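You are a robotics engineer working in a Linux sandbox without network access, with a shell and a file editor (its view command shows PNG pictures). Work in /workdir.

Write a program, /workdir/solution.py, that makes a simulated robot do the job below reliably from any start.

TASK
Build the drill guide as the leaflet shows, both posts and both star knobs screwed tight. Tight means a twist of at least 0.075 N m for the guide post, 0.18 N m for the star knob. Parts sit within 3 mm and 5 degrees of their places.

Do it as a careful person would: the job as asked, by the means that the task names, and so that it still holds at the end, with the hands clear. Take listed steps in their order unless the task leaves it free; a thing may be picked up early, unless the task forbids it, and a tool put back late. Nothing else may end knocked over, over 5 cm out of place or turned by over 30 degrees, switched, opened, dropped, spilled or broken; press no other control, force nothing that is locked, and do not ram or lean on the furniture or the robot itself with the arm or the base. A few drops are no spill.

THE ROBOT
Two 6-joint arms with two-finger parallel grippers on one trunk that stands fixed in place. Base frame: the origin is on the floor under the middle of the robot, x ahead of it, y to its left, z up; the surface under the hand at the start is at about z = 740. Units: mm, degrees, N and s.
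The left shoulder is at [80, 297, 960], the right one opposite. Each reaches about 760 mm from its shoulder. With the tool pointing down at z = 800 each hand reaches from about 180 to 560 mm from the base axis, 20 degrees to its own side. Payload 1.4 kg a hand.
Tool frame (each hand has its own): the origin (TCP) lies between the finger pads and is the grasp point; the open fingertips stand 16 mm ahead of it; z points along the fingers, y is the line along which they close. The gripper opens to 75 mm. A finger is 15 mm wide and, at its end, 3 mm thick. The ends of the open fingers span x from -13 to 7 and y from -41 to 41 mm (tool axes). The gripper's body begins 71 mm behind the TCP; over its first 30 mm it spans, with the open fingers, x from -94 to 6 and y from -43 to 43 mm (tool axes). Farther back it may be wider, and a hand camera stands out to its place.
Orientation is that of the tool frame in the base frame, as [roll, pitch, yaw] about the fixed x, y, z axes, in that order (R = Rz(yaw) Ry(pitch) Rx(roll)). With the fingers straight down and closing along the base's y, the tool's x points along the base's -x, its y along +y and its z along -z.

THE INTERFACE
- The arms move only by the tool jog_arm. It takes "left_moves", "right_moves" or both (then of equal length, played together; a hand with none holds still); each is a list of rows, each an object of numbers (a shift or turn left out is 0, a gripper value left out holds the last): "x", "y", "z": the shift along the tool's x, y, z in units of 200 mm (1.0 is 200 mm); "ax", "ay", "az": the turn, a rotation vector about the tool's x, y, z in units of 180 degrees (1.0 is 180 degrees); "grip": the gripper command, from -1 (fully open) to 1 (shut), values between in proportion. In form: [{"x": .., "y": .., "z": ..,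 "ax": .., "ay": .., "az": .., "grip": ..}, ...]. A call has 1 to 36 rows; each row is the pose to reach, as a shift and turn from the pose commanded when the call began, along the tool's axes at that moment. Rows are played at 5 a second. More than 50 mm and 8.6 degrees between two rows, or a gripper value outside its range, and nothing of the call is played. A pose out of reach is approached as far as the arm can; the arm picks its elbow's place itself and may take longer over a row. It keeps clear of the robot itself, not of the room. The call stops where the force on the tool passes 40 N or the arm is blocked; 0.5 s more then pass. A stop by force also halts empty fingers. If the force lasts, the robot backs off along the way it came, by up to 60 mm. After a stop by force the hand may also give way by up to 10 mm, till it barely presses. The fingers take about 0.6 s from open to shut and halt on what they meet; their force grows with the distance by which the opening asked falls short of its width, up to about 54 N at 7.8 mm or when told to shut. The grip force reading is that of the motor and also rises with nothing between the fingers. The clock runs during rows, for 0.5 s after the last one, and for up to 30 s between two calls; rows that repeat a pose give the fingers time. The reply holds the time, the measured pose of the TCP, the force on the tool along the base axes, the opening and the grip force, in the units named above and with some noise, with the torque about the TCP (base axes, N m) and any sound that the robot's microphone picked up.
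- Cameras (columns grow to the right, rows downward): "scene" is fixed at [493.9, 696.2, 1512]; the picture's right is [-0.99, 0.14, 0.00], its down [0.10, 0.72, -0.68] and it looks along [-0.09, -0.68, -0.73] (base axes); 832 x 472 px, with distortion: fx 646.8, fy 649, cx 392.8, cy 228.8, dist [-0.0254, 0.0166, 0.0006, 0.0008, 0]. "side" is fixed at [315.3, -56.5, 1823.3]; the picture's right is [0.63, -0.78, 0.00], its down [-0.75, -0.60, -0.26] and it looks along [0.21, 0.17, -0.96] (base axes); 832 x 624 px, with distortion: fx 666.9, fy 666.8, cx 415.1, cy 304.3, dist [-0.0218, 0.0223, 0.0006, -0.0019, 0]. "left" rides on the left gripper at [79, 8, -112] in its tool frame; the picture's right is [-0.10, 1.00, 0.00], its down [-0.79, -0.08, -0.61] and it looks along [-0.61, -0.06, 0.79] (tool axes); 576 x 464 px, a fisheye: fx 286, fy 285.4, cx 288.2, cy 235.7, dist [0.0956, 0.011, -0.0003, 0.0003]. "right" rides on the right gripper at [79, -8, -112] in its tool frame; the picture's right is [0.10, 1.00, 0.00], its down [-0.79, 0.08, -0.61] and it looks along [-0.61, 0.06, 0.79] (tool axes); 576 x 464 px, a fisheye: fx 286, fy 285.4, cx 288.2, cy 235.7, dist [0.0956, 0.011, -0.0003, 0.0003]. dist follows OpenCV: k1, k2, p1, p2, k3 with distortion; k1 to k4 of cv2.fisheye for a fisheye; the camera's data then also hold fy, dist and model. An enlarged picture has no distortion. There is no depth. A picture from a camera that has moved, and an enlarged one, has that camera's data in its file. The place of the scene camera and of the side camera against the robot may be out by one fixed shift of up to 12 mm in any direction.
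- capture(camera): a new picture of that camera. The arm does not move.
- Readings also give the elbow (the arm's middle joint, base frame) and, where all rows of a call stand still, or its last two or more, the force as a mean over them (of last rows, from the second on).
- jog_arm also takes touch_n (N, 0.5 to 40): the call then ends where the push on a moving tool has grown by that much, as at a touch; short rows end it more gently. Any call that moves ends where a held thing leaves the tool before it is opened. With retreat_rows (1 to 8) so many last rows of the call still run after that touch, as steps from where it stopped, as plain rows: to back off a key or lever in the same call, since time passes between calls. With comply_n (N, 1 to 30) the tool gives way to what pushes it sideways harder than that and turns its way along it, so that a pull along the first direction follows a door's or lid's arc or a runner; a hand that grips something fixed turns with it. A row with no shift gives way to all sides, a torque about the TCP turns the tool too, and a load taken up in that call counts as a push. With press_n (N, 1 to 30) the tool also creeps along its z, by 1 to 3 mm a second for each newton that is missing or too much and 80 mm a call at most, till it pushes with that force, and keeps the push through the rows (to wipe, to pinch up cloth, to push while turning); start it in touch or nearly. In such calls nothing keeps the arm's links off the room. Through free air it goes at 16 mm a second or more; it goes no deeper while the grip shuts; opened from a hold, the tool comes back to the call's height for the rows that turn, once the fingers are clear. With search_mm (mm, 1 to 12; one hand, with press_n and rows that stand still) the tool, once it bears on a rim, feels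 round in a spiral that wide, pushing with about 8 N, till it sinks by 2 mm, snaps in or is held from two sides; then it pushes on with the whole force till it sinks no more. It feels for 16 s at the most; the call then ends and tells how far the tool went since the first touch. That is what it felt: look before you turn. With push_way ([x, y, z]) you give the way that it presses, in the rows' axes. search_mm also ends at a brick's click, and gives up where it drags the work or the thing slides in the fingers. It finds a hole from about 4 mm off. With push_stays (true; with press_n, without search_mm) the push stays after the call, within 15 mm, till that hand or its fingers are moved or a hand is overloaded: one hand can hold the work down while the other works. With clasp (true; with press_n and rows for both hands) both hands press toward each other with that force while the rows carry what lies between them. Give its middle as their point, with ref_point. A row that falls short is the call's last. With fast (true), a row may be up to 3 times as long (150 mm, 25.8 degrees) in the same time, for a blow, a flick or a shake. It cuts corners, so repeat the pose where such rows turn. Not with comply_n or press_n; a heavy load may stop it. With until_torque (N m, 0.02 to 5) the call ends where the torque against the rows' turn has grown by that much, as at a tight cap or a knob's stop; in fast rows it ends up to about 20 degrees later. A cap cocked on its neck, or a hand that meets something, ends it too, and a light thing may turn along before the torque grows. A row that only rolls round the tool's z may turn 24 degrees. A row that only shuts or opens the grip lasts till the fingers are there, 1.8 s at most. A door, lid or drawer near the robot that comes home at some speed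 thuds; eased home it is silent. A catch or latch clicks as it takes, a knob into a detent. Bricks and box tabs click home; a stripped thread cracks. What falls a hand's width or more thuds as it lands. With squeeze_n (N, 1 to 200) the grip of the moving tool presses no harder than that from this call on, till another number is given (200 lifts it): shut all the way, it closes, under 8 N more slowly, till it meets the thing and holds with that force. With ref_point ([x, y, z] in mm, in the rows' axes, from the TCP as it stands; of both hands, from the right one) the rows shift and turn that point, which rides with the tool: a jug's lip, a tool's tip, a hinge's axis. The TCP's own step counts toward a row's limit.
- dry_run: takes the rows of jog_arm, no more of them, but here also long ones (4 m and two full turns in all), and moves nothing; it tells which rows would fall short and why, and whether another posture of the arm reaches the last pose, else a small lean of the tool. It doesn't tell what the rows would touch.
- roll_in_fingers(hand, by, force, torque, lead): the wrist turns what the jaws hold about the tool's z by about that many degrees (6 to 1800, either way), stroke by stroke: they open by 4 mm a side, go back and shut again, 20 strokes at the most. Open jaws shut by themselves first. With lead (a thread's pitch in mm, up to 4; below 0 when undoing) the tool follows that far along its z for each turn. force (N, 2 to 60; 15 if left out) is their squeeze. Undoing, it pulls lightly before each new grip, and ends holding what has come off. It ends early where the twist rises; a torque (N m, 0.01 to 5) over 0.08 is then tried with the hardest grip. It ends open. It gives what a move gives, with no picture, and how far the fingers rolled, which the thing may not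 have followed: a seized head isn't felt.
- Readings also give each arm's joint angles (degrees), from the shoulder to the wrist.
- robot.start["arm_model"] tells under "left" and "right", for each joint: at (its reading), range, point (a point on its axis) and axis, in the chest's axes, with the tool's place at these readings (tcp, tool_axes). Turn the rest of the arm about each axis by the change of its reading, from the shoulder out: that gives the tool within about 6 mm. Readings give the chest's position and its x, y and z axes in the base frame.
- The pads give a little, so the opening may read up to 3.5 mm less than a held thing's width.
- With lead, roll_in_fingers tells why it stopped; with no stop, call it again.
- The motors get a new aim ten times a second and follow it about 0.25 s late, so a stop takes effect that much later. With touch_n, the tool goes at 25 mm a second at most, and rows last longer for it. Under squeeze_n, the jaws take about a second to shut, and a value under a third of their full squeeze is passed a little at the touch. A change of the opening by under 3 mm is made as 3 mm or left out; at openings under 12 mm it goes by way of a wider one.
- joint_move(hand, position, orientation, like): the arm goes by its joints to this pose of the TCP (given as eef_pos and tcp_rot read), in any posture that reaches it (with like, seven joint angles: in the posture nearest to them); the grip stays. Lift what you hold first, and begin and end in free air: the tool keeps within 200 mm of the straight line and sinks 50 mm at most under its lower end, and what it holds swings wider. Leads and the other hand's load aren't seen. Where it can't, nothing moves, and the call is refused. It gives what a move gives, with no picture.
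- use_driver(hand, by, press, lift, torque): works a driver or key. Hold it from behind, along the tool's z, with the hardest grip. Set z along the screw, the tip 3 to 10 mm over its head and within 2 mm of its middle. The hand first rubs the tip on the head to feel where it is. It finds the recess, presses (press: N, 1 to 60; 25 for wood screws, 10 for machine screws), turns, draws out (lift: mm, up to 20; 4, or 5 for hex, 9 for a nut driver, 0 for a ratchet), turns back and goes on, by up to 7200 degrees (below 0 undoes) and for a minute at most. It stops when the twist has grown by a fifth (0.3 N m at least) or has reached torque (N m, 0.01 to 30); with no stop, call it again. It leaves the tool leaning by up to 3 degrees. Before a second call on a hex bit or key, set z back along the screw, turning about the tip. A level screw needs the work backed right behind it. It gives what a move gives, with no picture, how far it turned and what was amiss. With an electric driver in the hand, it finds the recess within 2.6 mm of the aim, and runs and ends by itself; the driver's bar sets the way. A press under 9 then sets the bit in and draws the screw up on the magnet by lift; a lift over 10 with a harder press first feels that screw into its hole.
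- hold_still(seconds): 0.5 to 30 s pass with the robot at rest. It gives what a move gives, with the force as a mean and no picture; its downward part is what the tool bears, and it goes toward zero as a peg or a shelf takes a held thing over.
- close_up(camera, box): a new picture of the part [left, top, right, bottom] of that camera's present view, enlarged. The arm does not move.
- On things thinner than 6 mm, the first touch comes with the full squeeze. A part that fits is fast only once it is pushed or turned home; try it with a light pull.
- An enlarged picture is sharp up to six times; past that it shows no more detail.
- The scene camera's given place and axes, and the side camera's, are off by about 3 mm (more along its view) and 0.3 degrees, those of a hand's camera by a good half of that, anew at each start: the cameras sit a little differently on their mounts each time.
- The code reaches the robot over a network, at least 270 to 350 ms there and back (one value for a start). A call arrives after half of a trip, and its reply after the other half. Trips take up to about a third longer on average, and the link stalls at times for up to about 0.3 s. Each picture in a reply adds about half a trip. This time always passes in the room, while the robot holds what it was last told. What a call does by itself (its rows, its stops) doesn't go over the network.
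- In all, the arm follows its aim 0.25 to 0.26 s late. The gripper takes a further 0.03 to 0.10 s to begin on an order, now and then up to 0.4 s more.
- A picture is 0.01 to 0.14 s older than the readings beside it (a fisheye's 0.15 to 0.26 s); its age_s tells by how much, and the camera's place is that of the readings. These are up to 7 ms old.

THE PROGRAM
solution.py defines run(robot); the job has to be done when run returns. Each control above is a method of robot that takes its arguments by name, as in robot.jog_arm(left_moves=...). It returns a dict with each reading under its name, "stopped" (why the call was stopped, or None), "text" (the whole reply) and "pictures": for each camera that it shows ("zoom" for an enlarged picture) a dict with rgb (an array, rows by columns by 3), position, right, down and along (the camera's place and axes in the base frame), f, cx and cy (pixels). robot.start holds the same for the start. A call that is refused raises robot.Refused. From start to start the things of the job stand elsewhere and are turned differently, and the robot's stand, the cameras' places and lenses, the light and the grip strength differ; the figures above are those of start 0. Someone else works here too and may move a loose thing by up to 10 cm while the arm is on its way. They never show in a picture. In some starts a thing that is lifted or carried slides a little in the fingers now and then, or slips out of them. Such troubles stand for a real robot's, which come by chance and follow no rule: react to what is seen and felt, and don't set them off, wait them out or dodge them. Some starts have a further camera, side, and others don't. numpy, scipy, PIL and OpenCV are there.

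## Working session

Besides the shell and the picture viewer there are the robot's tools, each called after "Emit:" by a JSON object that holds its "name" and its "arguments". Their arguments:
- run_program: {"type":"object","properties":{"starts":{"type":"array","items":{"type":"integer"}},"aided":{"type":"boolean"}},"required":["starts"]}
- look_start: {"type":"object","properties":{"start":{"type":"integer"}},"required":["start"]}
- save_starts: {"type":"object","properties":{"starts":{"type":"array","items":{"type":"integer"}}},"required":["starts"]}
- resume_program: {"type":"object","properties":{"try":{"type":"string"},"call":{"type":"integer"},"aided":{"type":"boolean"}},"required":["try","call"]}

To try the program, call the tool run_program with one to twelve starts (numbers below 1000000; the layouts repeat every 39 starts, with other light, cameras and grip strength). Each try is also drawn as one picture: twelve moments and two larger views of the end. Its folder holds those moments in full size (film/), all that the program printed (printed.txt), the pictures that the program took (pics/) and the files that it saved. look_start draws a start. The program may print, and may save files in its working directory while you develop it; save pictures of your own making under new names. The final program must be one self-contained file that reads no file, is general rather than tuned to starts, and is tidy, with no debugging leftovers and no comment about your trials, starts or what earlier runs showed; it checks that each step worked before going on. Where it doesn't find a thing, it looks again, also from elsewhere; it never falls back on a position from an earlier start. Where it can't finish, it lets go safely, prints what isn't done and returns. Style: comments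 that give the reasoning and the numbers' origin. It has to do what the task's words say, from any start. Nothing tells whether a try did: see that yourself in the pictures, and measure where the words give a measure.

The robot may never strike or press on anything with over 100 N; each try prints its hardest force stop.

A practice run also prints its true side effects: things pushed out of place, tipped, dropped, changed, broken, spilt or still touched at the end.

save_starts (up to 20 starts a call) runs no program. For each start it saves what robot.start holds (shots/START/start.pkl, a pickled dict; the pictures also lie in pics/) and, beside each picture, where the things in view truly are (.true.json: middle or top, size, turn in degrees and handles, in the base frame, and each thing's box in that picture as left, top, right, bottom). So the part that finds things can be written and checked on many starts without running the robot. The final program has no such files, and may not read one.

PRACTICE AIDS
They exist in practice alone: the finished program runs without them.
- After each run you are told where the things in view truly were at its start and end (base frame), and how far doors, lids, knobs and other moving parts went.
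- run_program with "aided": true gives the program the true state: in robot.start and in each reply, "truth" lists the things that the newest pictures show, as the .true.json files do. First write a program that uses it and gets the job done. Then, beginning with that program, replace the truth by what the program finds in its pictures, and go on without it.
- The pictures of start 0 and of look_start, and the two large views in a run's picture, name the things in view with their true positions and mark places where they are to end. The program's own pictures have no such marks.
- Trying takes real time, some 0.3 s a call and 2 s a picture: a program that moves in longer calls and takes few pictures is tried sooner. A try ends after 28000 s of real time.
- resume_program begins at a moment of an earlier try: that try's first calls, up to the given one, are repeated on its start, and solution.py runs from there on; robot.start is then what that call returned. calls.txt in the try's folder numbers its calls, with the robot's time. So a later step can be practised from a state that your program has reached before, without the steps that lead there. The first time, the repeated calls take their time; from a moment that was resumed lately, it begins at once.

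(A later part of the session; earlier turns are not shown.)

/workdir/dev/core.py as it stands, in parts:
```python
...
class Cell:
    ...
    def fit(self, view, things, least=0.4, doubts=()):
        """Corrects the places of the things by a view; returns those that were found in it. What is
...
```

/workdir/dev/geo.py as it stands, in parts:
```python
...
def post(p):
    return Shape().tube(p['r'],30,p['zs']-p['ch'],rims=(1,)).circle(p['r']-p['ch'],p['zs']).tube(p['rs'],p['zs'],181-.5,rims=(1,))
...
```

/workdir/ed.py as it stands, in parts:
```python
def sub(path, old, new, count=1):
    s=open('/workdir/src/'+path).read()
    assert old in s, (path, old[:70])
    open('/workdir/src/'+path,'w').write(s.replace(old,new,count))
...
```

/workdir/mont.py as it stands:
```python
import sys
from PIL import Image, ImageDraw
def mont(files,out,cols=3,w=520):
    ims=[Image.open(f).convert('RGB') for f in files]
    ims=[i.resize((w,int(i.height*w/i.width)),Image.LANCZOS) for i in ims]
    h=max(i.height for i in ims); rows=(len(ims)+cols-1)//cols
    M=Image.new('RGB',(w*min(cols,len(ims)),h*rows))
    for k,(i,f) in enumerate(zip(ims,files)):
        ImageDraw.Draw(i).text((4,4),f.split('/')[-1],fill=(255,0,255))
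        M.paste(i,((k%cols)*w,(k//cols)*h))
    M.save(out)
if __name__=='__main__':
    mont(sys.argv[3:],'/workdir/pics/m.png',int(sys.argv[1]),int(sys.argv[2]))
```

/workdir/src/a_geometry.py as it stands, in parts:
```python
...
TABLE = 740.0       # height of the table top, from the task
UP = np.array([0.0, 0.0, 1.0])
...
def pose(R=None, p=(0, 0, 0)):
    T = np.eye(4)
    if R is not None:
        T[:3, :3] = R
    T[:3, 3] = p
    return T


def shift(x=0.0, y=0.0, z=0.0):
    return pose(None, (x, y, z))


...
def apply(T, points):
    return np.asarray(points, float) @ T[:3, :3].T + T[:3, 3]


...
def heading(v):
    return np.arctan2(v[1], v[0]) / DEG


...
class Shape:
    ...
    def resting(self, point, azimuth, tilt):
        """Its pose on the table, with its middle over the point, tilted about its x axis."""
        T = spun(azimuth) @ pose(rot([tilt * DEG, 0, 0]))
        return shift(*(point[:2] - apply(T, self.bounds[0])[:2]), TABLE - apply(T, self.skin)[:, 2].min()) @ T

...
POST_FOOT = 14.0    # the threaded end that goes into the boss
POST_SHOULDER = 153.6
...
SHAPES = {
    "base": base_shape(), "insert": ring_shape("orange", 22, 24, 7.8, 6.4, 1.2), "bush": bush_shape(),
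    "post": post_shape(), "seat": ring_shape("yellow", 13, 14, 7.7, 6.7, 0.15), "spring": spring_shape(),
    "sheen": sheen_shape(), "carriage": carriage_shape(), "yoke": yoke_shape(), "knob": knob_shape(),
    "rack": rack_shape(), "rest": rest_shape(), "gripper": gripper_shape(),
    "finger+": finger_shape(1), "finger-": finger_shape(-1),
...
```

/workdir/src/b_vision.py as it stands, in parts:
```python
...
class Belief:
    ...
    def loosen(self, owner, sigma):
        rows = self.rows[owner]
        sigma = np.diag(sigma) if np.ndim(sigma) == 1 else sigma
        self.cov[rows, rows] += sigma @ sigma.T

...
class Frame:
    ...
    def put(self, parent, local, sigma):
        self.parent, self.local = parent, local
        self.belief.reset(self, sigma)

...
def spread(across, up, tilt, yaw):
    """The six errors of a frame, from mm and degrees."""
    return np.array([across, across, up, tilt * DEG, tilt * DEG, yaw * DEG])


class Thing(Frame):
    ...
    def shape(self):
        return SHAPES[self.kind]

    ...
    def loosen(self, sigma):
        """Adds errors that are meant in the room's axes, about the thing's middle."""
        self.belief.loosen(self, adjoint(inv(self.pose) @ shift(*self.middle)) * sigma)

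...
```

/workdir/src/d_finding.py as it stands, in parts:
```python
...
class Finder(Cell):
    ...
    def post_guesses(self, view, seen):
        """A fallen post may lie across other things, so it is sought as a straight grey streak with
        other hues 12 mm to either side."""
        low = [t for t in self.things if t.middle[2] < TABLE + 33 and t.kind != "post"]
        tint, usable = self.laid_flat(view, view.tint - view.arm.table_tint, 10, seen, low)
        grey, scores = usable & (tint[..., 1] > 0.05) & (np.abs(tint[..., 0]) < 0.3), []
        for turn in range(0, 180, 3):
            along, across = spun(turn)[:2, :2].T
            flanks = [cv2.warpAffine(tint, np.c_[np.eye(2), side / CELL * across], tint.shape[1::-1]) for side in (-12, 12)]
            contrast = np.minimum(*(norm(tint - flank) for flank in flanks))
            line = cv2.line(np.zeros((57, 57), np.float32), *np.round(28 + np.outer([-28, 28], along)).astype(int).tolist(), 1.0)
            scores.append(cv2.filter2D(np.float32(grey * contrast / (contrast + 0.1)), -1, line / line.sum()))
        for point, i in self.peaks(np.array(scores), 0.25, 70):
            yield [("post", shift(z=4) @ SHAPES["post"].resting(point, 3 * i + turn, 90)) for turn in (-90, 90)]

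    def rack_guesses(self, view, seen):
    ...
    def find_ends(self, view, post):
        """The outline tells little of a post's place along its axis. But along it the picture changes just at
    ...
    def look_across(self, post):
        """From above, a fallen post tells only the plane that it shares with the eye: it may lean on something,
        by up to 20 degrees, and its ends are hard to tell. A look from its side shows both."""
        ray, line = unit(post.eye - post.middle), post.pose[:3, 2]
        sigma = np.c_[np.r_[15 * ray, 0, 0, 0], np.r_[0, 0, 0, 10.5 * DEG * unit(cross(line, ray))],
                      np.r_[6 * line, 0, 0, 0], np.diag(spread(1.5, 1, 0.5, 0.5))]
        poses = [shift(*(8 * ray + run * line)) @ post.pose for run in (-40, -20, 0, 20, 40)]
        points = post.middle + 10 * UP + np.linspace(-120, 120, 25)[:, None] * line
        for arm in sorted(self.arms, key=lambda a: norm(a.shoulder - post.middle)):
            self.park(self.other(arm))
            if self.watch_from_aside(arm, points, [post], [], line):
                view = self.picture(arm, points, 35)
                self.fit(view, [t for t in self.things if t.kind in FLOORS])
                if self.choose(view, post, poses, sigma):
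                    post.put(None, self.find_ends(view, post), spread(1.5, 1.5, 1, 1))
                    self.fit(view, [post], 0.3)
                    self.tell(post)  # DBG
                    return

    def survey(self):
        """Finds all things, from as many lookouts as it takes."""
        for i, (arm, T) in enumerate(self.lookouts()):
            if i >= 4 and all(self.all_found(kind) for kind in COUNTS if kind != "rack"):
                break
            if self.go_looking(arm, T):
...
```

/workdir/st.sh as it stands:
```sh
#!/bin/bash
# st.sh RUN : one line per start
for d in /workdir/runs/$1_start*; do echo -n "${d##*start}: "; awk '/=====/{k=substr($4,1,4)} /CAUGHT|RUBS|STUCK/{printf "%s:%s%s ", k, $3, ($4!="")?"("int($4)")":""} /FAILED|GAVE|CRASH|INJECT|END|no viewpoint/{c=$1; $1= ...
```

Emit:
{"name": "run_program", "arguments": {"starts": [32,41,43,46,50,51,52,53,54,55], "aided": true}}

```text
start 32: the program ran to its end; ended at 467 s after 275 calls; force stops 0; side effects: none; picture: runs/034_start32/film.png
truly, at the start (base frame, mm): drill guide base middle [430.0, 14.0, 753.0], turned -79.0 degrees; centre insert middle [440.0, 163.0, 752.0], turned -73.0 degrees; drill bush middle [570.0, 142.0, 770.0], turned -107.0 degrees; spring seat middle [356.0, 282.0, 747.0], turned -86.0 degrees; return spring middle [337.0, 205.0, 767.0], turned -77.0 degrees; spring seat middle [413.0, 265.0, 747.0], turned -90.0 degrees; return spring middle [309.0, 270.0, 767.0], turned -104.0 degrees; chuck carriage middle [672.0, -161.0, 806.0], turned -88.0 degrees; top yoke middle [383.0, -191.0, 748.0], turned -97.0 degrees; guide post middle [607.0, 261.0, 836.0], turned -17.0 degrees; star knob middle [465.0, -202.0, 750.0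], turned -6.0 degrees; guide post middle [588.0, 199.0, 836.0], turned -17.0 degrees; star knob middle [481.0, -256.0, 750.0], turned 5.0 degrees; post rack middle [588.0, 199.0, 757.0], turned -107.0 degrees
truly, at the end (base frame, mm): drill guide base middle [363.0, 1.0, 753.0], turned -90.0 degrees; centre insert middle [363.0, 0.0, 757.0], turned -80.0 degrees; drill bush middle [363.0, 0.0, 765.0], turned -141.0 degrees; spring seat middle [356.0, 282.0, 747.0], turned -86.0 degrees; return spring middle [337.0, 205.0, 767.0], turned -77.0 degrees; spring seat middle [413.0, 265.0, 747.0], turned -90.0 degrees; return spring middle [309.0, 270.0, 767.0], turned -104.0 degrees; chuck carriage middle [672.0, -161.0, 806.0], turned -88.0 degrees; top yoke middle [383.0, -191.0, 748.0], turned -97.0 degrees; guide post middle [363.0, 61.0, 847.0], turned 130.0 degrees; star knob middle [465.0, -202.0, 750.0], turned -6.0 degrees; guide post middle [362.0, -59.0, 847.0], turned -165.0 degrees; star knob middle [481.0, -256.0, 750.0], turned 5.0 degrees; post rack middle [588.0, 199.0, 757.0], turned -107.0 degrees
Trying again: the post was dropped
Trying again: the post was dropped

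start 41: the program ran to its end; ended at 525 s after 342 calls; force stops 0; side effects: none; picture: runs/034_start41/film.png
truly, at the start (base frame, mm): drill guide base middle [451.0, -37.0, 753.0], turned -98.0 degrees; centre insert middle [361.0, 126.0, 752.0], turned -101.0 degrees; drill bush middle [610.0, 114.0, 770.0], turned -91.0 degrees; spring seat middle [504.0, 124.0, 747.0], turned -103.0 degrees; return spring middle [443.0, 228.0, 767.0], turned -96.0 degrees; spring seat middle [521.0, 180.0, 747.0], turned -60.0 degrees; return spring middle [422.0, 296.0, 767.0], turned -106.0 degrees; chuck carriage middle [639.0, -162.0, 806.0], turned -113.0 degrees; top yoke middle [404.0, -260.0, 748.0], turned -85.0 degrees; guide post middle [612.0, 239.0, 836.0], turned -1.0 degrees; star knob middle [541.0, -369.0, 750.0], turned -21.0 degrees; guide post middle [611.0, 174.0, 836.0], turned -1.0 degrees; star knob middle [519.0, -262.0, 750.0], turned -19.0 degrees; post rack middle [611.0, 174.0, 757.0], turned -91.0 degrees
truly, at the end (base frame, mm): drill guide base middle [365.0, -21.0, 753.0], turned -91.0 degrees; centre insert middle [365.0, -22.0, 757.0], turned -99.0 degrees; drill bush middle [365.0, -22.0, 765.0], turned -141.0 degrees; spring seat middle [504.0, 124.0, 747.0], turned -103.0 degrees; return spring middle [443.0, 228.0, 767.0], turned -96.0 degrees; spring seat middle [521.0, 180.0, 747.0], turned -60.0 degrees; return spring middle [422.0, 296.0, 767.0], turned -106.0 degrees; chuck carriage middle [639.0, -162.0, 806.0], turned -113.0 degrees; top yoke middle [405.0, -261.0, 748.0], turned -85.0 degrees; guide post middle [365.0, 39.0, 847.0], turned 62.0 degrees; star knob middle [541.0, -369.0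, 750.0], turned -21.0 degrees; guide post middle [364.0, -81.0, 847.0], turned 127.0 degrees; star knob middle [519.0, -262.0, 750.0], turned -19.0 degrees; post rack middle [611.0, 174.0, 757.0], turned -91.0 degrees
Trying again: the post is not in its place
Trying again: the post is not in its place
Trying again: the post is nowhere to be seen

start 43: the program ran to its end; ended at 376 s after 234 calls; force stops 0; side effects: none; picture: runs/034_start43/film.png
truly, at the start (base frame, mm): drill guide base middle [502.0, 37.0, 753.0], turned -110.0 degrees; centre insert middle [556.0, 183.0, 752.0], turned -76.0 degrees; drill bush middle [680.0, 116.0, 770.0], turned -106.0 degrees; spring seat middle [472.0, 260.0, 747.0], turned -76.0 degrees; return spring middle [397.0, 219.0, 767.0], turned -61.0 degrees; spring seat middle [505.0, 337.0, 747.0], turned -55.0 degrees; return spring middle [588.0, 292.0, 767.0], turned -63.0 degrees; chuck carriage middle [677.0, -186.0, 806.0], turned -88.0 degrees; top yoke middle [402.0, -175.0, 748.0], turned -71.0 degrees; guide post middle [714.0, 237.0, 836.0], turned -16.0 degrees; star knob middle [556.0, -267.0, 750.0], turned 10.0 degrees; guide post middle [696.0, 174.0, 836.0], turned -16.0 degrees; star knob middle [509.0, -367.0, 750.0], turned 20.0 degrees; post rack middle [696.0, 174.0, 757.0], turned -106.0 degrees
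truly, at the end (base frame, mm): drill guide base middle [363.0, 21.0, 753.0], turned -92.0 degrees; centre insert middle [363.0, 21.0, 757.0], turned -84.0 degrees; drill bush middle [363.0, 21.0, 765.0], turned -146.0 degrees; spring seat middle [472.0, 260.0, 747.0], turned -76.0 degrees; return spring middle [397.0, 219.0, 767.0], turned -61.0 degrees; spring seat middle [505.0, 337.0, 747.0], turned -55.0 degrees; return spring middle [584.0, 294.0, 767.0], turned -63.0 degrees; chuck carriage middle [677.0, -186.0, 806.0], turned -88.0 degrees; top yoke middle [402.0, -178.0, 748.0], turned -69.0 degrees; guide post middle [365.0, 81.0, 847.0], turned 118.0 degrees; star knob middle [556.0, -267.0, 750.0], turned 10.0 degrees; guide post middle [360.0, -39.0, 847.0], turned -62.0 degrees; star knob middle [509.0, -367.0, 750.0], turned 20.0 degrees
Trying again: the post was dropped
Trying again: the post was dropped
Trying again: the post slipped out of the fingers

start 46: the program ran to its end; ended at 439 s after 238 calls; force stops 0; side effects: none; picture: runs/034_start46/film.png
truly, at the start (base frame, mm): drill guide base middle [413.0, -28.0, 753.0], turned -119.0 degrees; centre insert middle [359.0, 145.0, 752.0], turned -58.0 degrees; drill bush middle [599.0, 24.0, 770.0], turned -86.0 degrees; spring seat middle [382.0, 246.0, 747.0], turned -126.0 degrees; return spring middle [480.0, 136.0, 767.0], turned -72.0 degrees; spring seat middle [446.0, 242.0, 747.0], turned -63.0 degrees; return spring middle [561.0, 235.0, 767.0], turned -126.0 degrees; chuck carriage middle [669.0, -180.0, 806.0], turned -88.0 degrees; top yoke middle [443.0, -251.0, 748.0], turned -67.0 degrees; guide post middle [590.0, 148.0, 836.0], turned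 4.0 degrees; star knob middle [337.0, -356.0, 750.0], turned -33.0 degrees; guide post middle [595.0, 83.0, 836.0], turned 4.0 degrees; star knob middle [478.0, -416.0, 750.0], turned 22.0 degrees; post rack middle [595.0, 83.0, 757.0], turned -86.0 degrees; carriage rest middle [669.0, -180.0, 776.0], turned -88.0 degrees
truly, at the end (base frame, mm): drill guide base middle [361.0, 1.0, 753.0], turned -89.0 degrees; centre insert middle [361.0, 1.0, 757.0], turned -56.0 degrees; drill bush middle [361.0, 1.0, 765.0], turned -128.0 degrees; spring seat middle [382.0, 246.0, 747.0], turned -126.0 degrees; return spring middle [480.0, 136.0, 767.0], turned -72.0 degrees; spring seat middle [446.0, 242.0, 747.0], turned -63.0 degrees; return spring middle [561.0, 235.0, 767.0], turned -126.0 degrees; chuck carriage middle [669.0, -180.0, 806.0], turned -88.0 degrees; top yoke middle [443.0, -251.0, 748.0], turned -67.0 degrees; guide post middle [362.0, -59.0, 847.0], turned -118.0 degrees; star knob middle [337.0, -356.0, 750.0], turned -33.0 degrees; guide post middle [287.0, -191.0, 746.0], turned 24.0 degrees; star knob middle [478.0, -416.0, 750.0], turned 22.0 degrees
Trying again: the post is not in its place
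Trying again: the post was dropped
Trying again: the post is no longer where it was
Trying again: the post is no longer where it was
Trying again: the post can't be brought to its place from where it seems to be
Trying again: the post can't be brought to its place from where it seems to be

start 50: the program ran to its end; ended at 366 s after 230 calls; force stops 0; side effects: none; picture: runs/034_start50/film.png
truly, at the start (base frame, mm): drill guide base middle [425.0, -22.0, 753.0], turned -114.0 degrees; centre insert middle [421.0, 146.0, 752.0], turned -103.0 degrees; drill bush middle [592.0, 154.0, 770.0], turned -81.0 degrees; spring seat middle [480.0, 143.0, 747.0], turned -91.0 degrees; return spring middle [386.0, 207.0, 767.0], turned -78.0 degrees; spring seat middle [464.0, 262.0, 747.0], turned -69.0 degrees; return spring middle [361.0, 247.0, 767.0], turned -69.0 degrees; chuck carriage middle [635.0, -117.0, 806.0], turned -119.0 degrees; top yoke middle [383.0, -255.0, 748.0], turned -71.0 degrees; guide post middle [571.0, 277.0, 836.0], turned 9.0 degrees; star knob middle [394.0, -370.0, 750.0], turned 34.0 degrees; guide post middle [582.0, 213.0, 836.0], turned 9.0 degrees; star knob middle [474.0, -259.0, 750.0], turned 12.0 degrees; carriage rest middle [635.0, -117.0, 776.0], turned -119.0 degrees; post rack middle [582.0, 213.0, 757.0], turned -81.0 degrees
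truly, at the end (base frame, mm): drill guide base middle [364.0, 0.0, 753.0], turned -91.0 degrees; centre insert middle [365.0, -1.0, 757.0], turned -101.0 degrees; drill bush middle [365.0, -1.0, 765.0], turned -141.0 degrees; spring seat middle [484.0, 148.0, 747.0], turned -94.0 degrees; return spring middle [386.0, 211.0, 767.0], turned -77.0 degrees; spring seat middle [464.0, 262.0, 747.0], turned -69.0 degrees; return spring middle [361.0, 247.0, 767.0], turned -69.0 degrees; chuck carriage middle [635.0, -117.0, 806.0], turned -119.0 degrees; top yoke middle [383.0, -255.0, 748.0], turned -71.0 degrees; guide post middle [363.0, -60.0, 847.0], turned 95.0 degrees; star knob middle [394.0, -370.0, 750.0], turned 34.0 degrees; guide post middle [366.0, 60.0, 847.0], turned -144.0 degrees; star knob middle [474.0, -259.0, 750.0], turned 12.0 degrees; post rack middle [582.0, 213.0, 757.0], turned -81.0 degrees
Trying again: the post was dropped
Trying again: the post is not in its place

start 51: the program ran to its end; ended at 722 s after 497 calls; force stops 0; side effects: none; picture: runs/034_start51/film.png
truly, at the start (base frame, mm): drill guide base middle [475.0, -98.0, 753.0], turned -103.0 degrees; centre insert middle [412.0, 107.0, 752.0], turned -103.0 degrees; drill bush middle [632.0, 111.0, 770.0], turned -116.0 degrees; spring seat middle [503.0, 163.0, 747.0], turned -59.0 degrees; return spring middle [472.0, 84.0, 767.0], turned -90.0 degrees; spring seat middle [550.0, 176.0, 747.0], turned -99.0 degrees; return spring middle [479.0, 230.0, 767.0], turned -98.0 degrees; chuck carriage middle [685.0, -187.0, 806.0], turned -53.0 degrees; top yoke middle [483.0, -292.0, 748.0], turned -96.0 degrees; guide post middle [687.0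, 224.0, 836.0], turned -26.0 degrees; star knob middle [587.0, -340.0, 750.0], turned -32.0 degrees; guide post middle [659.0, 165.0, 836.0], turned -26.0 degrees; star knob middle [538.0, -414.0, 750.0], turned -13.0 degrees
truly, at the end (base frame, mm): drill guide base middle [340.0, -23.0, 753.0], turned -91.0 degrees; centre insert middle [341.0, -23.0, 757.0], turned -134.0 degrees; drill bush middle [341.0, -23.0, 765.0], turned -141.0 degrees; spring seat middle [503.0, 163.0, 747.0], turned -59.0 degrees; return spring middle [472.0, 84.0, 767.0], turned -90.0 degrees; spring seat middle [550.0, 176.0, 747.0], turned -99.0 degrees; return spring middle [479.0, 230.0, 767.0], turned -98.0 degrees; chuck carriage middle [685.0, -187.0, 806.0], turned -53.0 degrees; top yoke middle [483.0, -292.0, 748.0], turned -96.0 degrees; guide post middle [329.0, -59.0, 756.0], turned 95.0 degrees; star knob middle [587.0, -340.0, 750.0], turned -32.0 degrees; guide post middle [340.0, -83.0, 847.0], turned -45.0 degrees; star knob middle [538.0, -414.0, 750.0], turned -13.0 degrees
Trying again: the post is not in its place
Trying again: the post is nowhere to be seen
Trying again: the post is nowhere to be seen
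Trying again: the post is nowhere to be seen
Trying again: the post is nowhere to be seen
Trying again: the post can't be brought to its place from where it seems to be

start 52: the program ran to its end; ended at 401 s after 246 calls; force stops 0; side effects: none; picture: runs/034_start52/film.png
truly, at the start (base frame, mm): drill guide base middle [408.0, -42.0, 753.0], turned -83.0 degrees; centre insert middle [440.0, 120.0, 752.0], turned -77.0 degrees; drill bush middle [591.0, 106.0, 770.0], turned -109.0 degrees; spring seat middle [374.0, 80.0, 747.0], turned -81.0 degrees; return spring middle [512.0, 80.0, 767.0], turned -78.0 degrees; spring seat middle [482.0, 308.0, 747.0], turned -81.0 degrees; return spring middle [395.0, 236.0, 767.0], turned -55.0 degrees; chuck carriage middle [577.0, -185.0, 806.0], turned -102.0 degrees; top yoke middle [429.0, -236.0, 748.0], turned -70.0 degrees; guide post middle [632.0, 224.0, 836.0], turned -19.0 degrees; star knob middle [550.0, -391.0, 750.0], turned 29.0 degrees; guide post middle [611.0, 163.0, 836.0], turned -19.0 degrees; star knob middle [416.0, -401.0, 750.0], turned -14.0 degrees; carriage rest middle [577.0, -185.0, 776.0], turned -102.0 degrees
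truly, at the end (base frame, mm): drill guide base middle [412.0, -43.0, 753.0], turned -82.0 degrees; centre insert middle [412.0, -43.0, 757.0], turned -72.0 degrees; drill bush middle [412.0, -44.0, 765.0], turned -132.0 degrees; spring seat middle [374.0, 80.0, 747.0], turned -81.0 degrees; return spring middle [512.0, 80.0, 767.0], turned -78.0 degrees; spring seat middle [482.0, 308.0, 747.0], turned -81.0 degrees; return spring middle [395.0, 236.0, 767.0], turned -55.0 degrees; chuck carriage middle [577.0, -185.0, 806.0], turned -102.0 degrees; top yoke middle [429.0, -236.0, 748.0], turned -70.0 degrees; guide post middle [420.0, -102.0, 847.0], turned 63.0 degrees; star knob middle [550.0, -391.0, 750.0], turned 29.0 degrees; guide post middle [404.0, 17.0, 847.0], turned 105.0 degrees; star knob middle [416.0, -401.0, 750.0], turned -14.0 degrees; carriage rest middle [577.0, -185.0, 776.0], turned -102.0 degrees
Trying again: the post was dropped
Trying again: the post can't be brought to its place from where it seems to be
Trying again: the post was dropped

start 53: the program ran to its end; ended at 435 s after 280 calls; force stops 0; side effects: none; picture: runs/034_start53/film.png
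truly, at the start (base frame, mm): drill guide base middle [463.0, -41.0, 753.0], turned -61.0 degrees; centre insert middle [498.0, 106.0, 752.0], turned -78.0 degrees; drill bush middle [593.0, 135.0, 770.0], turned -115.0 degrees; spring seat middle [393.0, 125.0, 747.0], turned -103.0 degrees; return spring middle [345.0, 203.0, 767.0], turned -66.0 degrees; spring seat middle [430.0, 195.0, 747.0], turned -94.0 degrees; return spring middle [433.0, 259.0, 767.0], turned -63.0 degrees; chuck carriage middle [642.0, -207.0, 806.0], turned -63.0 degrees; top yoke middle [408.0, -255.0, 748.0], turned -93.0 degrees; guide post middle [646.0, 248.0, 836.0], turned -25.0 degrees; star knob middle [541.0, -257.0, 750.0], turned -35.0 degrees; guide post middle [618.0, 189.0, 836.0], turned -25.0 degrees; star knob middle [628.0, -326.0, 750.0], turned -19.0 degrees; carriage rest middle [642.0, -207.0, 776.0], turned -63.0 degrees
truly, at the end (base frame, mm): drill guide base middle [363.0, -1.0, 753.0], turned -90.0 degrees; centre insert middle [363.0, 0.0, 757.0], turned -95.0 degrees; drill bush middle [364.0, -1.0, 765.0], turned -130.0 degrees; spring seat middle [393.0, 125.0, 747.0], turned -103.0 degrees; return spring middle [345.0, 203.0, 767.0], turned -66.0 degrees; spring seat middle [418.0, 183.0, 747.0], turned -92.0 degrees; return spring middle [433.0, 259.0, 767.0], turned -63.0 degrees; chuck carriage middle [642.0, -207.0, 806.0], turned -63.0 degrees; top yoke middle [408.0, -255.0, 748.0], turned -93.0 degrees; guide post middle [362.0, -61.0, 847.0], turned -86.0 degrees; star knob middle [541.0, -257.0, 750.0], turned -35.0 degrees; guide post middle [363.0, 59.0, 847.0], turned -38.0 degrees; star knob middle [628.0, -326.0, 750.0], turned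 -19.0 degrees; post rack middle [618.0, 189.0, 757.0], turned -115.0 degrees; carriage rest middle [642.0, -207.0, 776.0], turned -63.0 degrees
Trying again: the post was dropped
Trying again: the post is not in its place

start 54: the program ran to its end; ended at 423 s after 252 calls; force stops 0; side effects: none; picture: runs/034_start54/film.png
truly, at the start (base frame, mm): drill guide base middle [413.0, -14.0, 753.0], turned -62.0 degrees; centre insert middle [470.0, 136.0, 752.0], turned -92.0 degrees; drill bush middle [591.0, 130.0, 770.0], turned -86.0 degrees; spring seat middle [435.0, 232.0, 747.0], turned -100.0 degrees; return spring middle [318.0, 186.0, 767.0], turned -79.0 degrees; spring seat middle [504.0, 259.0, 747.0], turned -91.0 degrees; return spring middle [302.0, 268.0, 767.0], turned -119.0 degrees; chuck carriage middle [608.0, -161.0, 806.0], turned -76.0 degrees; top yoke middle [430.0, -225.0, 748.0], turned -105.0 degrees; guide post middle [582.0, 254.0, 836.0], turned 4.0 degrees; star knob middle [402.0, -364.0, 750.0], turned 37.0 degrees; guide post middle [586.0, 190.0, 836.0], turned 4.0 degrees; star knob middle [514.0, -409.0, 750.0], turned 36.0 degrees; post rack middle [587.0, 190.0, 757.0], turned -86.0 degrees
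truly, at the end (base frame, mm): drill guide base middle [358.0, -1.0, 753.0], turned -88.0 degrees; centre insert middle [357.0, -1.0, 757.0], turned -90.0 degrees; drill bush middle [357.0, -1.0, 765.0], turned -137.0 degrees; spring seat middle [404.0, 215.0, 747.0], turned -72.0 degrees; return spring middle [318.0, 186.0, 767.0], turned -79.0 degrees; spring seat middle [447.0, 244.0, 747.0], turned -84.0 degrees; return spring middle [302.0, 268.0, 767.0], turned -119.0 degrees; chuck carriage middle [608.0, -161.0, 806.0], turned -76.0 degrees; top yoke middle [430.0, -225.0, 748.0], turned -105.0 degrees; guide post middle [360.0, -61.0, 847.0], turned -103.0 degrees; star knob middle [402.0, -364.0, 750.0], turned 37.0 degrees; guide post middle [355.0, 58.0, 847.0], turned -164.0 degrees; star knob middle [514.0, -409.0, 750.0], turned 36.0 degrees; post rack middle [587.0, 189.0, 757.0], turned -86.0 degrees
Trying again: the post was dropped
Trying again: the post was dropped

start 55: the program ran to its end; ended at 453 s after 263 calls; force stops 0; side effects: none; picture: runs/034_start55/film.png
truly, at the start (base frame, mm): drill guide base middle [437.0, 32.0, 753.0], turned -74.0 degrees; centre insert middle [350.0, 188.0, 752.0], turned -105.0 degrees; drill bush middle [584.0, 129.0, 770.0], turned -108.0 degrees; spring seat middle [461.0, 262.0, 747.0], turned -95.0 degrees; return spring middle [453.0, 201.0, 767.0], turned -111.0 degrees; spring seat middle [419.0, 355.0, 747.0], turned -64.0 degrees; return spring middle [404.0, 187.0, 767.0], turned -117.0 degrees; chuck carriage middle [607.0, -180.0, 806.0], turned -113.0 degrees; top yoke middle [438.0, -186.0, 748.0], turned -106.0 degrees; guide post middle [623.0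, 247.0, 836.0], turned -18.0 degrees; star knob middle [385.0, -317.0, 750.0], turned -31.0 degrees; guide post middle [602.0, 186.0, 836.0], turned -18.0 degrees; star knob middle [452.0, -349.0, 750.0], turned -21.0 degrees; post rack middle [602.0, 186.0, 757.0], turned -108.0 degrees; carriage rest middle [607.0, -180.0, 776.0], turned -113.0 degrees
truly, at the end (base frame, mm): drill guide base middle [363.0, 4.0, 753.0], turned -91.0 degrees; centre insert middle [363.0, 4.0, 757.0], turned -125.0 degrees; drill bush middle [363.0, 4.0, 765.0], turned -130.0 degrees; spring seat middle [461.0, 262.0, 747.0], turned -95.0 degrees; return spring middle [453.0, 201.0, 767.0], turned -111.0 degrees; spring seat middle [419.0, 355.0, 747.0], turned -64.0 degrees; return spring middle [404.0, 187.0, 767.0], turned -117.0 degrees; chuck carriage middle [607.0, -180.0, 806.0], turned -113.0 degrees; top yoke middle [443.0, -209.0, 748.0], turned -121.0 degrees; guide post middle [364.0, 64.0, 847.0], turned 152.0 degrees; star knob middle [385.0, -317.0, 750.0], turned -31.0 degrees; guide post middle [361.0, -56.0, 847.0], turned 145.0 degrees; star knob middle [452.0, -349.0, 750.0], turned -21.0 degrees; post rack middle [602.0, 186.0, 757.0], turned -108.0 degrees; carriage rest middle [607.0, -180.0, 776.0], turned -113.0 degrees
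Trying again: the post is not in its place
Trying again: the post is not in its place
```

```bash
cd /workdir; ./st.sh 034 300; cat lv.sh; grep -n "INJECT" runs/034_start46/log.txt runs/034_start51/log.txt
```

```text
32: bush:STUCK(19) [124 INJECT drop post [512.08 58.6 886.44]] [124 post was dropped] [193 INJECT drop post [431.88 81.39 891.7 ]] [193 post was dropped] [275 END 4 real 606 cpu 66 rss 291] post
41: [127 INJECT drop post [365.06 -81.42 879.12]] [130 post is not in its place] [196 INJECT drop post [363.86 45.06 879.09]] [199 post is not in its place] [255 post is nowhere to be seen] [342 END 4 real 704 cpu 97 rss 367] post
43: [125 INJECT drop post [436.41 -29.82 888.3 ]] [125 post was dropped] [177 INJECT drop post [619.89 132.79 908.66]] [177 post was dropped] [198 post slipped out of fingers] [234 END 4 real 487 cpu 52 rss 290] post
46: [116 INJECT drop post [363.95 -61.33 877.59]] [119 post is not in its place] [189 INJECT drop post [491.02 53.24 899.5 ]] [189 post was dropped] [197 post is no longer where it was] [221 post is no longer where it was] [227 post can't be brought to its place from where i] [232 post can't be brought 
50: [120 INJECT drop post [393.77 -26.9 879.25]] [120 post was dropped] [169 INJECT drop post [364.9 60.38 879.69]] [172 post is not in its place] [230 END 4 real 489 cpu 52 rss 308] post
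51: [121 INJECT drop post [343.8 -78.64 879.21]] [124 post is not in its place] [264 post is nowhere to be seen] [313 post is nowhere to be seen] [366 post is nowhere to be seen] [421 post is nowhere to be seen] [445 post can't be brought to its place from where i] [495 post is nowhere to be seen] [495 
52: [95 INJECT drop post [472.6 -44.18 890.29]] [95 post was dropped] [101 post can't be brought to its place from where i] [168 INJECT drop post [454.16 54.86 894.51]] [168 post was dropped] post:STUCK(12) post:STUCK(14) [246 END 4 real 552 cpu 66 rss 290] post
53: [127 INJECT drop post [561.8 176.37 882.92]] [127 post was dropped] [186 INJECT drop post [368.06 59.16 880.23]] [189 post is not in its place] post:STUCK(12) post:STUCK(12) [280 END 4 real 549 cpu 64 rss 325] post
54: [133 INJECT drop post [501.96 138.58 883. ]] [133 post was dropped] [210 INJECT drop post [422.01 70.82 887.41]] [210 post was dropped] [252 END 4 real 517 cpu 57 rss 287] post
55: bush:STUCK(19) [131 INJECT drop post [363.66 -58.88 872.52]] [134 post is not in its place] [188 INJECT drop post [367.98 60.98 876.06]] [191 post is not in its place] [263 END 4 real 542 cpu 62 rss 329] post
#!/bin/bash
# lv.sh RUNDIR from to keep-regex [width]
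awk -v a=$2 -v b=$3 '$1>=a && $1<=b' /workdir/runs/$1/log.txt | grep -E "$4" | sed -E 's/np.float64//g; s/ +/ /g; s/\[ /[/g; s/ \]/]/g; s/^ //' | cut -c1-${5:-140}
runs/034_start46/log.txt:284:116   173 INJECT drop post [363.95 -61.33 877.59]
runs/034_start46/log.txt:430:189   308 INJECT drop post [491.02  53.24 899.5 ]
runs/034_start51/log.txt:293:121   184 INJECT drop post [343.8  -78.64 879.21]
```

```bash
cd /workdir; ./lv.sh 034_start46 189 238 'peak|try|liken|ends|believed|FAIL|plan|relay|viewp|TRUTH|fit . ?[a-z]* post|fit [a-z]* post' 150 | head -70
```

```text
189 308 FAILED the post was dropped
191 311 fit left post sup 0.79 n 124 sur 1.1 col 1.00 True
191 311 peak [476. 24. 740.] 10 0.7115688
192 311 fit left post sup 0.65 n 145 sur 0.8 col 1.00 True
192 311 try post [554.38 69.25] 90 0.65
192 311 fit left post sup 0.55 n 137 sur 0.6 col 1.00 True
192 311 try post [397.62 -21.25] 90 0.55
192 311 fit left post sup 0.65 n 145 sur 0.8 col 1.00 True
192 311 post believed [477.35 23.68 746.83] foot 746.7 lean 89.9 true [474. 25. 750.] [738. 761.] 87 -47.0
192 311 peak [716. -33. 740.] 30 0.5314004
192 311 peak [539. 60. 740.] 10 0.43877223
193 317 viewpoint 0.39 [19.79 27.41 114.77 3.59 53.8 -39.]
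194 317 fit left post sup 0.45 n 94 sur 1.5 col 1.00 True
194 317 fit left post sup 0.52 n 102 sur 1.2 col 1.00 True
194 317 fit left post sup 0.56 n 120 sur 1.0 col 1.00 True
194 317 fit left post sup 0.56 n 122 sur 2.5 col 1.00 True
194 317 fit left post sup 0.50 n 131 sur 2.4 col 1.00 True
194 317 likenesses [0.45 0.52 0.56 0.56 0.5]
194 317 fit left post sup 0.56 n 120 sur 1.0 col 1.00 True
194 317 ends [0.82 -10. -1.07] [0.74 -7. 1.07]
194 317 fit left post sup 0.56 n 111 sur 1.3 col 1.00 True
194 317 post believed [482.92 25.16 747.] foot 752.3 lean 93.4 true [474. 25. 750.] [738. 761.] 87 -47.0
194 317 plan post left -48.62 (80, 84, 90, 2)
194 317 relay post left -5.68 (90, 120, 135, 4) to [242.55 -117.61 746.] 90
196 329 fit left post sup 0.58 n 112 sur 1.3 col 1.00 True
197 329 fit left post sup 0.36 n 125 sur 1.2 col 1.00 False
197 329 fit left post sup 0.39 n 124 sur 0.5 col 1.00 DOUBT6False
197 329 FAILED the post is no longer where it was
199 334 fit left post sup 0.79 n 124 sur 0.3 col 1.00 True
199 334 peak [476. 24. 740.] 10 0.7027444
200 334 fit left post sup 0.65 n 138 sur 0.9 col 1.00 True
200 334 try post [554.38 69.25] 90 0.65
200 334 fit left post sup 0.54 n 144 sur 0.6 col 1.00 True
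200 334 try post [397.62 -21.25] 90 0.54
200 334 fit left post sup 0.65 n 138 sur 0.9 col 1.00 True
200 334 post believed [476.65 23.94 746.65] foot 746.7 lean 90.1 true [474. 25. 750.] [738. 761.] 87 -47.0
200 334 peak [716. -33. 740.] 30 0.54899955
200 334 peak [758. -141. 740.] 47 0.47270772
201 340 viewpoint 0.39 [19.99 27.18 114.85 3.51 53.99 -39.3]
202 340 fit left post sup 0.44 n 93 sur 1.6 col 1.00 True
202 340 fit left post sup 0.46 n 100 sur 0.9 col 1.00 True
202 340 fit left post sup 0.55 n 120 sur 0.8 col 1.00 True
202 340 fit left post sup 0.54 n 123 sur 2.4 col 1.00 True
202 340 fit left post sup 0.46 n 131 sur 2.3 col 1.00 True
202 340 likenesses [0.44 0.46 0.55 0.54 0.46]
202 340 fit left post sup 0.55 n 120 sur 0.8 col 1.00 True
202 340 ends [0.83 -6. -1.03] [0.75 -20. 0.92]
202 340 fit left post sup 0.52 n 119 sur 1.4 col 1.00 True
202 340 post believed [477.48 23.75 749.22] foot 752.4 lean 92.0 true [474. 25. 750.] [738. 761.] 87 -47.0
202 340 plan post left -44.68 (80, 84, 90, 0)
202 340 relay post left -4.72 (80, 120, 135, 3) to [242.55 -117.61 746.] 90
204 354 fit left post sup 0.47 n 118 sur 0.9 col 1.00 True
205 354 fit left post sup 0.42 n 128 sur 1.3 col 1.00 True
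208 358 fit left post sup 0.46 n 116 sur 0.1 col 1.00 True
210 360 fit left post sup 0.44 n 114 sur 0.2 col 1.00 True
210 360 post believed [479.32 26.23 749.9] foot 752.5 lean 91.6 true [474. 25. 750.] [738. 761.] 87 -47.0
213 365 fit left post sup 0.65 n 200 sur 0.5 col 1.00 True
213 365 fit left post sup 0.66 n 202 sur 0.4 col 1.00 DOUBT4False
213 365 fit left post sup 0.33 n 250 sur 1.8 col 1.00 DOUBT12False
213 365 post believed [477.59 26.49 793.89] foot 798.1 lean 92.7 true [473. 26. 793.] [781. 805.] 87 -43.0
215 374 fit left post sup 0.56 n 203 sur 0.4 col 1.00 True
215 374 fit left post sup 0.55 n 214 sur 1.6 col 1.00 DOUBT4False
215 374 fit left post sup 0.39 n 269 sur 2.6 col 1.00 DOUBT12False
219 383 TRUTH moved post [286. -191. 746.] tilt 90 yaw 25.0
221 385 fit left post sup 0.38 n 132 sur 1.7 col 1.00 False
221 385 fit left post sup 0.39 n 132 sur 1.3 col 1.00 DOUBT8False
221 385 FAILED the post is no longer where it was
224 393 fit right post sup 0.69 n 116 sur 1.3 col 1.00 True
224 393 peak [293. -201. 740.] 38 0.61689436
225 393 fit right post sup 0.58 n 140 sur 0.7 col 1.00 True
```

```bash
cd /workdir; ./lv.sh 034_start51 121 135 'peak|try|liken|ends|believed|FAIL|plan|relay|viewp|TRUTH' 170 | head -40; ./lv.sh 034_start51 135 500 'liken|ends|post believed|FAIL|plan|relay|TRUTH' 170 | head -40
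```

```text
124 188 FAILED the post is not in its place
126 191 peak [338. -54. 740.] 2 0.6954104
127 191 try post [428. -44.54] 90 0.00
127 191 try post [248. -63.46] 90 0.41
127 191 peak [410. -45. 740.] 3 0.40841073
128 191 try post [499.39 -30.84] 90 0.39
128 191 try post [320.61 -59.16] 90 0.48
128 191 post believed [358.9 -51.87 749.91] foot 751.1 lean 90.7 true [330. -59. 756.] [749. 763.] 90 96.0
128 191 peak [266. -60. 740.] 1 0.4023527
129 191 try post [356.38 -55.26] 90 0.42
129 191 try post [175.62 -64.74] 90 0.38
132 198 peak [341. -60. 740.] 2 0.59631395
133 198 try post [431. -50.54] 90 0.38
133 198 try post [251. -69.46] 90 0.50
133 198 peak [395. -15. 740.] 30 0.44984975
134 198 try post [395. 75.5] 90 0.50
134 198 try post [395. -105.5] 90 0.42
134 198 peak [269. -69. 740.] 3 0.3291981
135 198 try post [358.39 -54.84] 90 0.41
135 198 try post [179.61 -83.16] 90 0.35
180 265 plan post left -8.88 (90, 44, None, 0)
191 280 post believed [658. 168.48 837.05] foot 746.6 lean 0.1 true [658. 165. 836.] [746. 927.] 0 -26.0
196 288 post believed [654.97 169.23 886.14] foot 795.7 lean 2.0 true [654. 167. 885.] [795. 976.] 1 -21.0
264 383 FAILED the post is nowhere to be seen
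313 454 FAILED the post is nowhere to be seen
366 529 FAILED the post is nowhere to be seen
421 602 FAILED the post is nowhere to be seen
442 627 post believed [346.44 -62. 750.57] foot 750.9 lean 90.2 true [329. -59. 756.] [749. 763.] 90 95.0
445 637 likenesses [0, 0, (0.4032352983270137), 0, 0]
445 637 ends [0.45 -14. -1.01] [0.26 -70. 0.81]
445 637 post believed [329.65 -60.01 756.56] foot 756.7 lean 90.1 true [329. -59. 756.] [749. 763.] 90 95.0
445 637 FAILED the post can't be brought to its place from where it seems to be
448 650 post believed [334. -60.17 750.89] foot 752.4 lean 91.0 true [329. -59. 756.] [749. 763.] 90 95.0
495 716 FAILED the post is nowhere to be seen
```

```bash
cd /workdir; ./lv.sh 034_start46 224 238 'liken|ends|believed|FAIL|plan|relay|viewp|TRUTH' 150 | head -20; python3 mont.py 3 420 runs/034_start46/ov/0194* runs/034_start46/ov/0197* runs/034_start46/ov/0215* runs/034_start51/ov/0126* runs/034_start51/ov/0128* runs/034_start51/ov/0445*; ls runs/034_start46/ov/{0194,0197,0215}* runs/034_start51/ov/{0126,0128,0445}* | wc -l
```

```text
225 393 post believed [288.4 -191.43 748.86] foot 752.3 lean 92.2 true [287. -191. 746.] [738. 754.] 90 24.0
226 399 viewpoint 0.4 [27.17 -7.15 141.33 29.07 91.17 0.14]
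227 399 likenesses [0.47 0.67 0.69 0.69 0.46]
227 399 ends [0.83 -1. 1.03] [0.63 -1. -1.01]
227 399 post believed [290.03 -191.76 742.45] foot 742.0 lean 89.7 true [287. -191. 746.] [738. 754.] 90 24.0
227 399 FAILED the post can't be brought to its place from where it seems to be
230 408 post believed [287.36 -190.21 749.16] foot 752.8 lean 92.3 true [287. -191. 746.] [738. 754.] 90 24.0
231 414 viewpoint 0.4 [27.42 -7.23 141.38 29.15 91. -0.05]
232 414 likenesses [0.51 0.69 0.71 0.73 0.45]
232 414 ends [0.89 -1. 1.03] [0.62 -2. -1.01]
232 414 post believed [288.76 -188.61 742.17] foot 743.1 lean 90.6 true [287. -191. 746.] [738. 754.] 90 24.0
232 414 FAILED the post can't be brought to its place from where it seems to be
235 423 post believed [291.93 -201.94 754.42] foot 755.9 lean 90.9 true [287. -191. 746.] [738. 754.] 90 24.0
236 430 viewpoint 0.4 [24.28 -7.97 140.72 30.54 89.92 -3.14]
237 430 likenesses [0.43 0.45 0.7 0.7 0.5]
237 430 ends [0.83 3. 1.03] [0.54 2. -1.03]
237 430 post believed [288.78 -188.89 741.72] foot 741.6 lean 89.9 true [287. -191. 746.] [738. 754.] 90 24.0
237 430 FAILED the post can't be brought to its place from where it seems to be
22
```

```bash
cd /workdir; L() { ls $1* | tail -1; }; python3 mont.py 3 420 $(L runs/034_start46/ov/0194) $(L runs/034_start46/ov/0197) $(L runs/034_start46/ov/0221) $(L runs/034_start51/ov/0126) $(L runs/034_start51/ov/0128) $(L runs/034_start51/ov/0445) && echo ok
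```

```text
ok
```

View /workdir/pics/m.png

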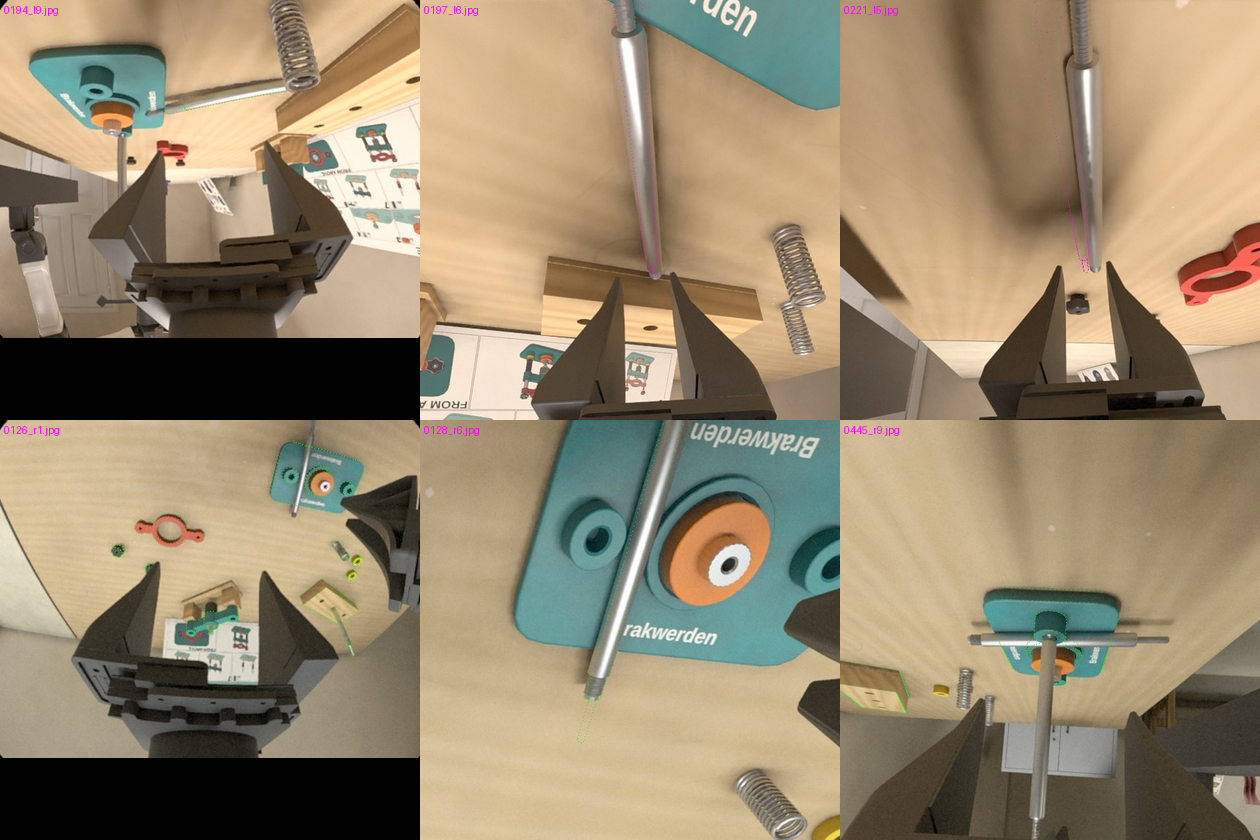

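```bash
cd /workdir; cat > /tmp/e3.py <<'EOF'
from ed import *
sub('d_finding.py','''            yield [("post", shift(z=4) @ SHAPES["post"].resting(point, 3 * i + turn, 90)) for turn in (-90, 90)]
''','''            yield [("post", shift(z=4) @ SHAPES["post"].resting(point, 3 * i + turn, 90) @ shift(z=run))
                   for turn in (-90, 90) for run in (-20, 0, 20)]
''')
sub('d_finding.py','''                    post.put(None, self.find_ends(view, post), spread(1.5, 1.5, 1, 1))
                    self.fit(view, [post], 0.3)
''','''                    post.put(None, self.find_ends(view, post), spread(1.5, 1.5, 1, 1))
                    self.fit(view, [post], 0.3)
                    # Its height is good to about 4 mm; so an end that seems that near the table lies on it.
                    heights = apply(post.pose, np.outer([POST_FOOT, POST_SHOULDER], UP))[:, 2] - TABLE - 6
                    if heights.max() < 4:
                        post.put(None, post.shape.resting(post.middle, heading(post.pose[:, 2]) + 90, 90), np.zeros(6))
                    elif heights.min() < 4:
                        post.put(None, shift(z=-heights.min()) @ post.pose, np.zeros(6))
                    post.loosen(spread(2, 0.5, 0.5, 1))
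''')
EOF
PYTHONPATH=. python3 /tmp/e3.py; ./build.sh; grep -n "def resting" -A12 src/a_geometry.py; grep -n "def put" -A8 src/b_vision.py; sed -n 1,40p src/a_geometry.py; cat build.sh
```

```text
170:    def resting(self, point, azimuth, tilt):
171-        """Its pose on the table, with its middle over the point, tilted about its x axis."""
172-        T = spun(azimuth) @ pose(rot([tilt * DEG, 0, 0]))
173-        return shift(*(point[:2] - apply(T, self.bounds[0])[:2]), TABLE - apply(T, self.skin)[:, 2].min()) @ T
174-
175-    @functools.cached_property
176-    def coloured(self):
177-        """The part of the skin that has the shape's colour."""
178-        return self.skin
179-
180-    @functools.cached_property
181-    def bounds(self):
182-        """The middle of the box round the shape, its half sizes, and half its diagonal."""
210:    def put(self, parent, local, sigma):
211-        self.parent, self.local = parent, local
212-        self.belief.reset(self, sigma)
213-
214-    def correct(self, change):
215-        self.local = self.local @ step(change)
216-
217-    @property
218-    def pose(self):
import collections
import contextlib
import functools
import itertools

import cv2
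import numpy as np
from scipy.ndimage import gaussian_filter1d
from scipy.sparse.csgraph import dijkstra
from scipy.spatial import ConvexHull
from scipy.spatial.transform import Rotation

cv2.setNumThreads(1)

TABLE = 740.0       # height of the table top, from the task
UP = np.array([0.0, 0.0, 1.0])
DEG = np.pi / 180
TIP = np.array([0.0, 0.0, 12.0])    # the middle of the fingertips' pads, in the tool frame


# ---------------------------------------------------------------------------------------------
# Rigid poses: 4 x 4 matrices, in mm
# ---------------------------------------------------------------------------------------------

def pose(R=None, p=(0, 0, 0)):
    T = np.eye(4)
    if R is not None:
        T[:3, :3] = R
    T[:3, 3] = p
    return T


def shift(x=0.0, y=0.0, z=0.0):
    return pose(None, (x, y, z))


def inv(T):
    return pose(T[:3, :3].T, -T[:3, :3].T @ T[:3, 3])


#!/bin/bash
cd /workdir; cat src/*.py > dev/core.py; python3 -c "import sys; sys.path.insert(0,'dev'); import core"
```

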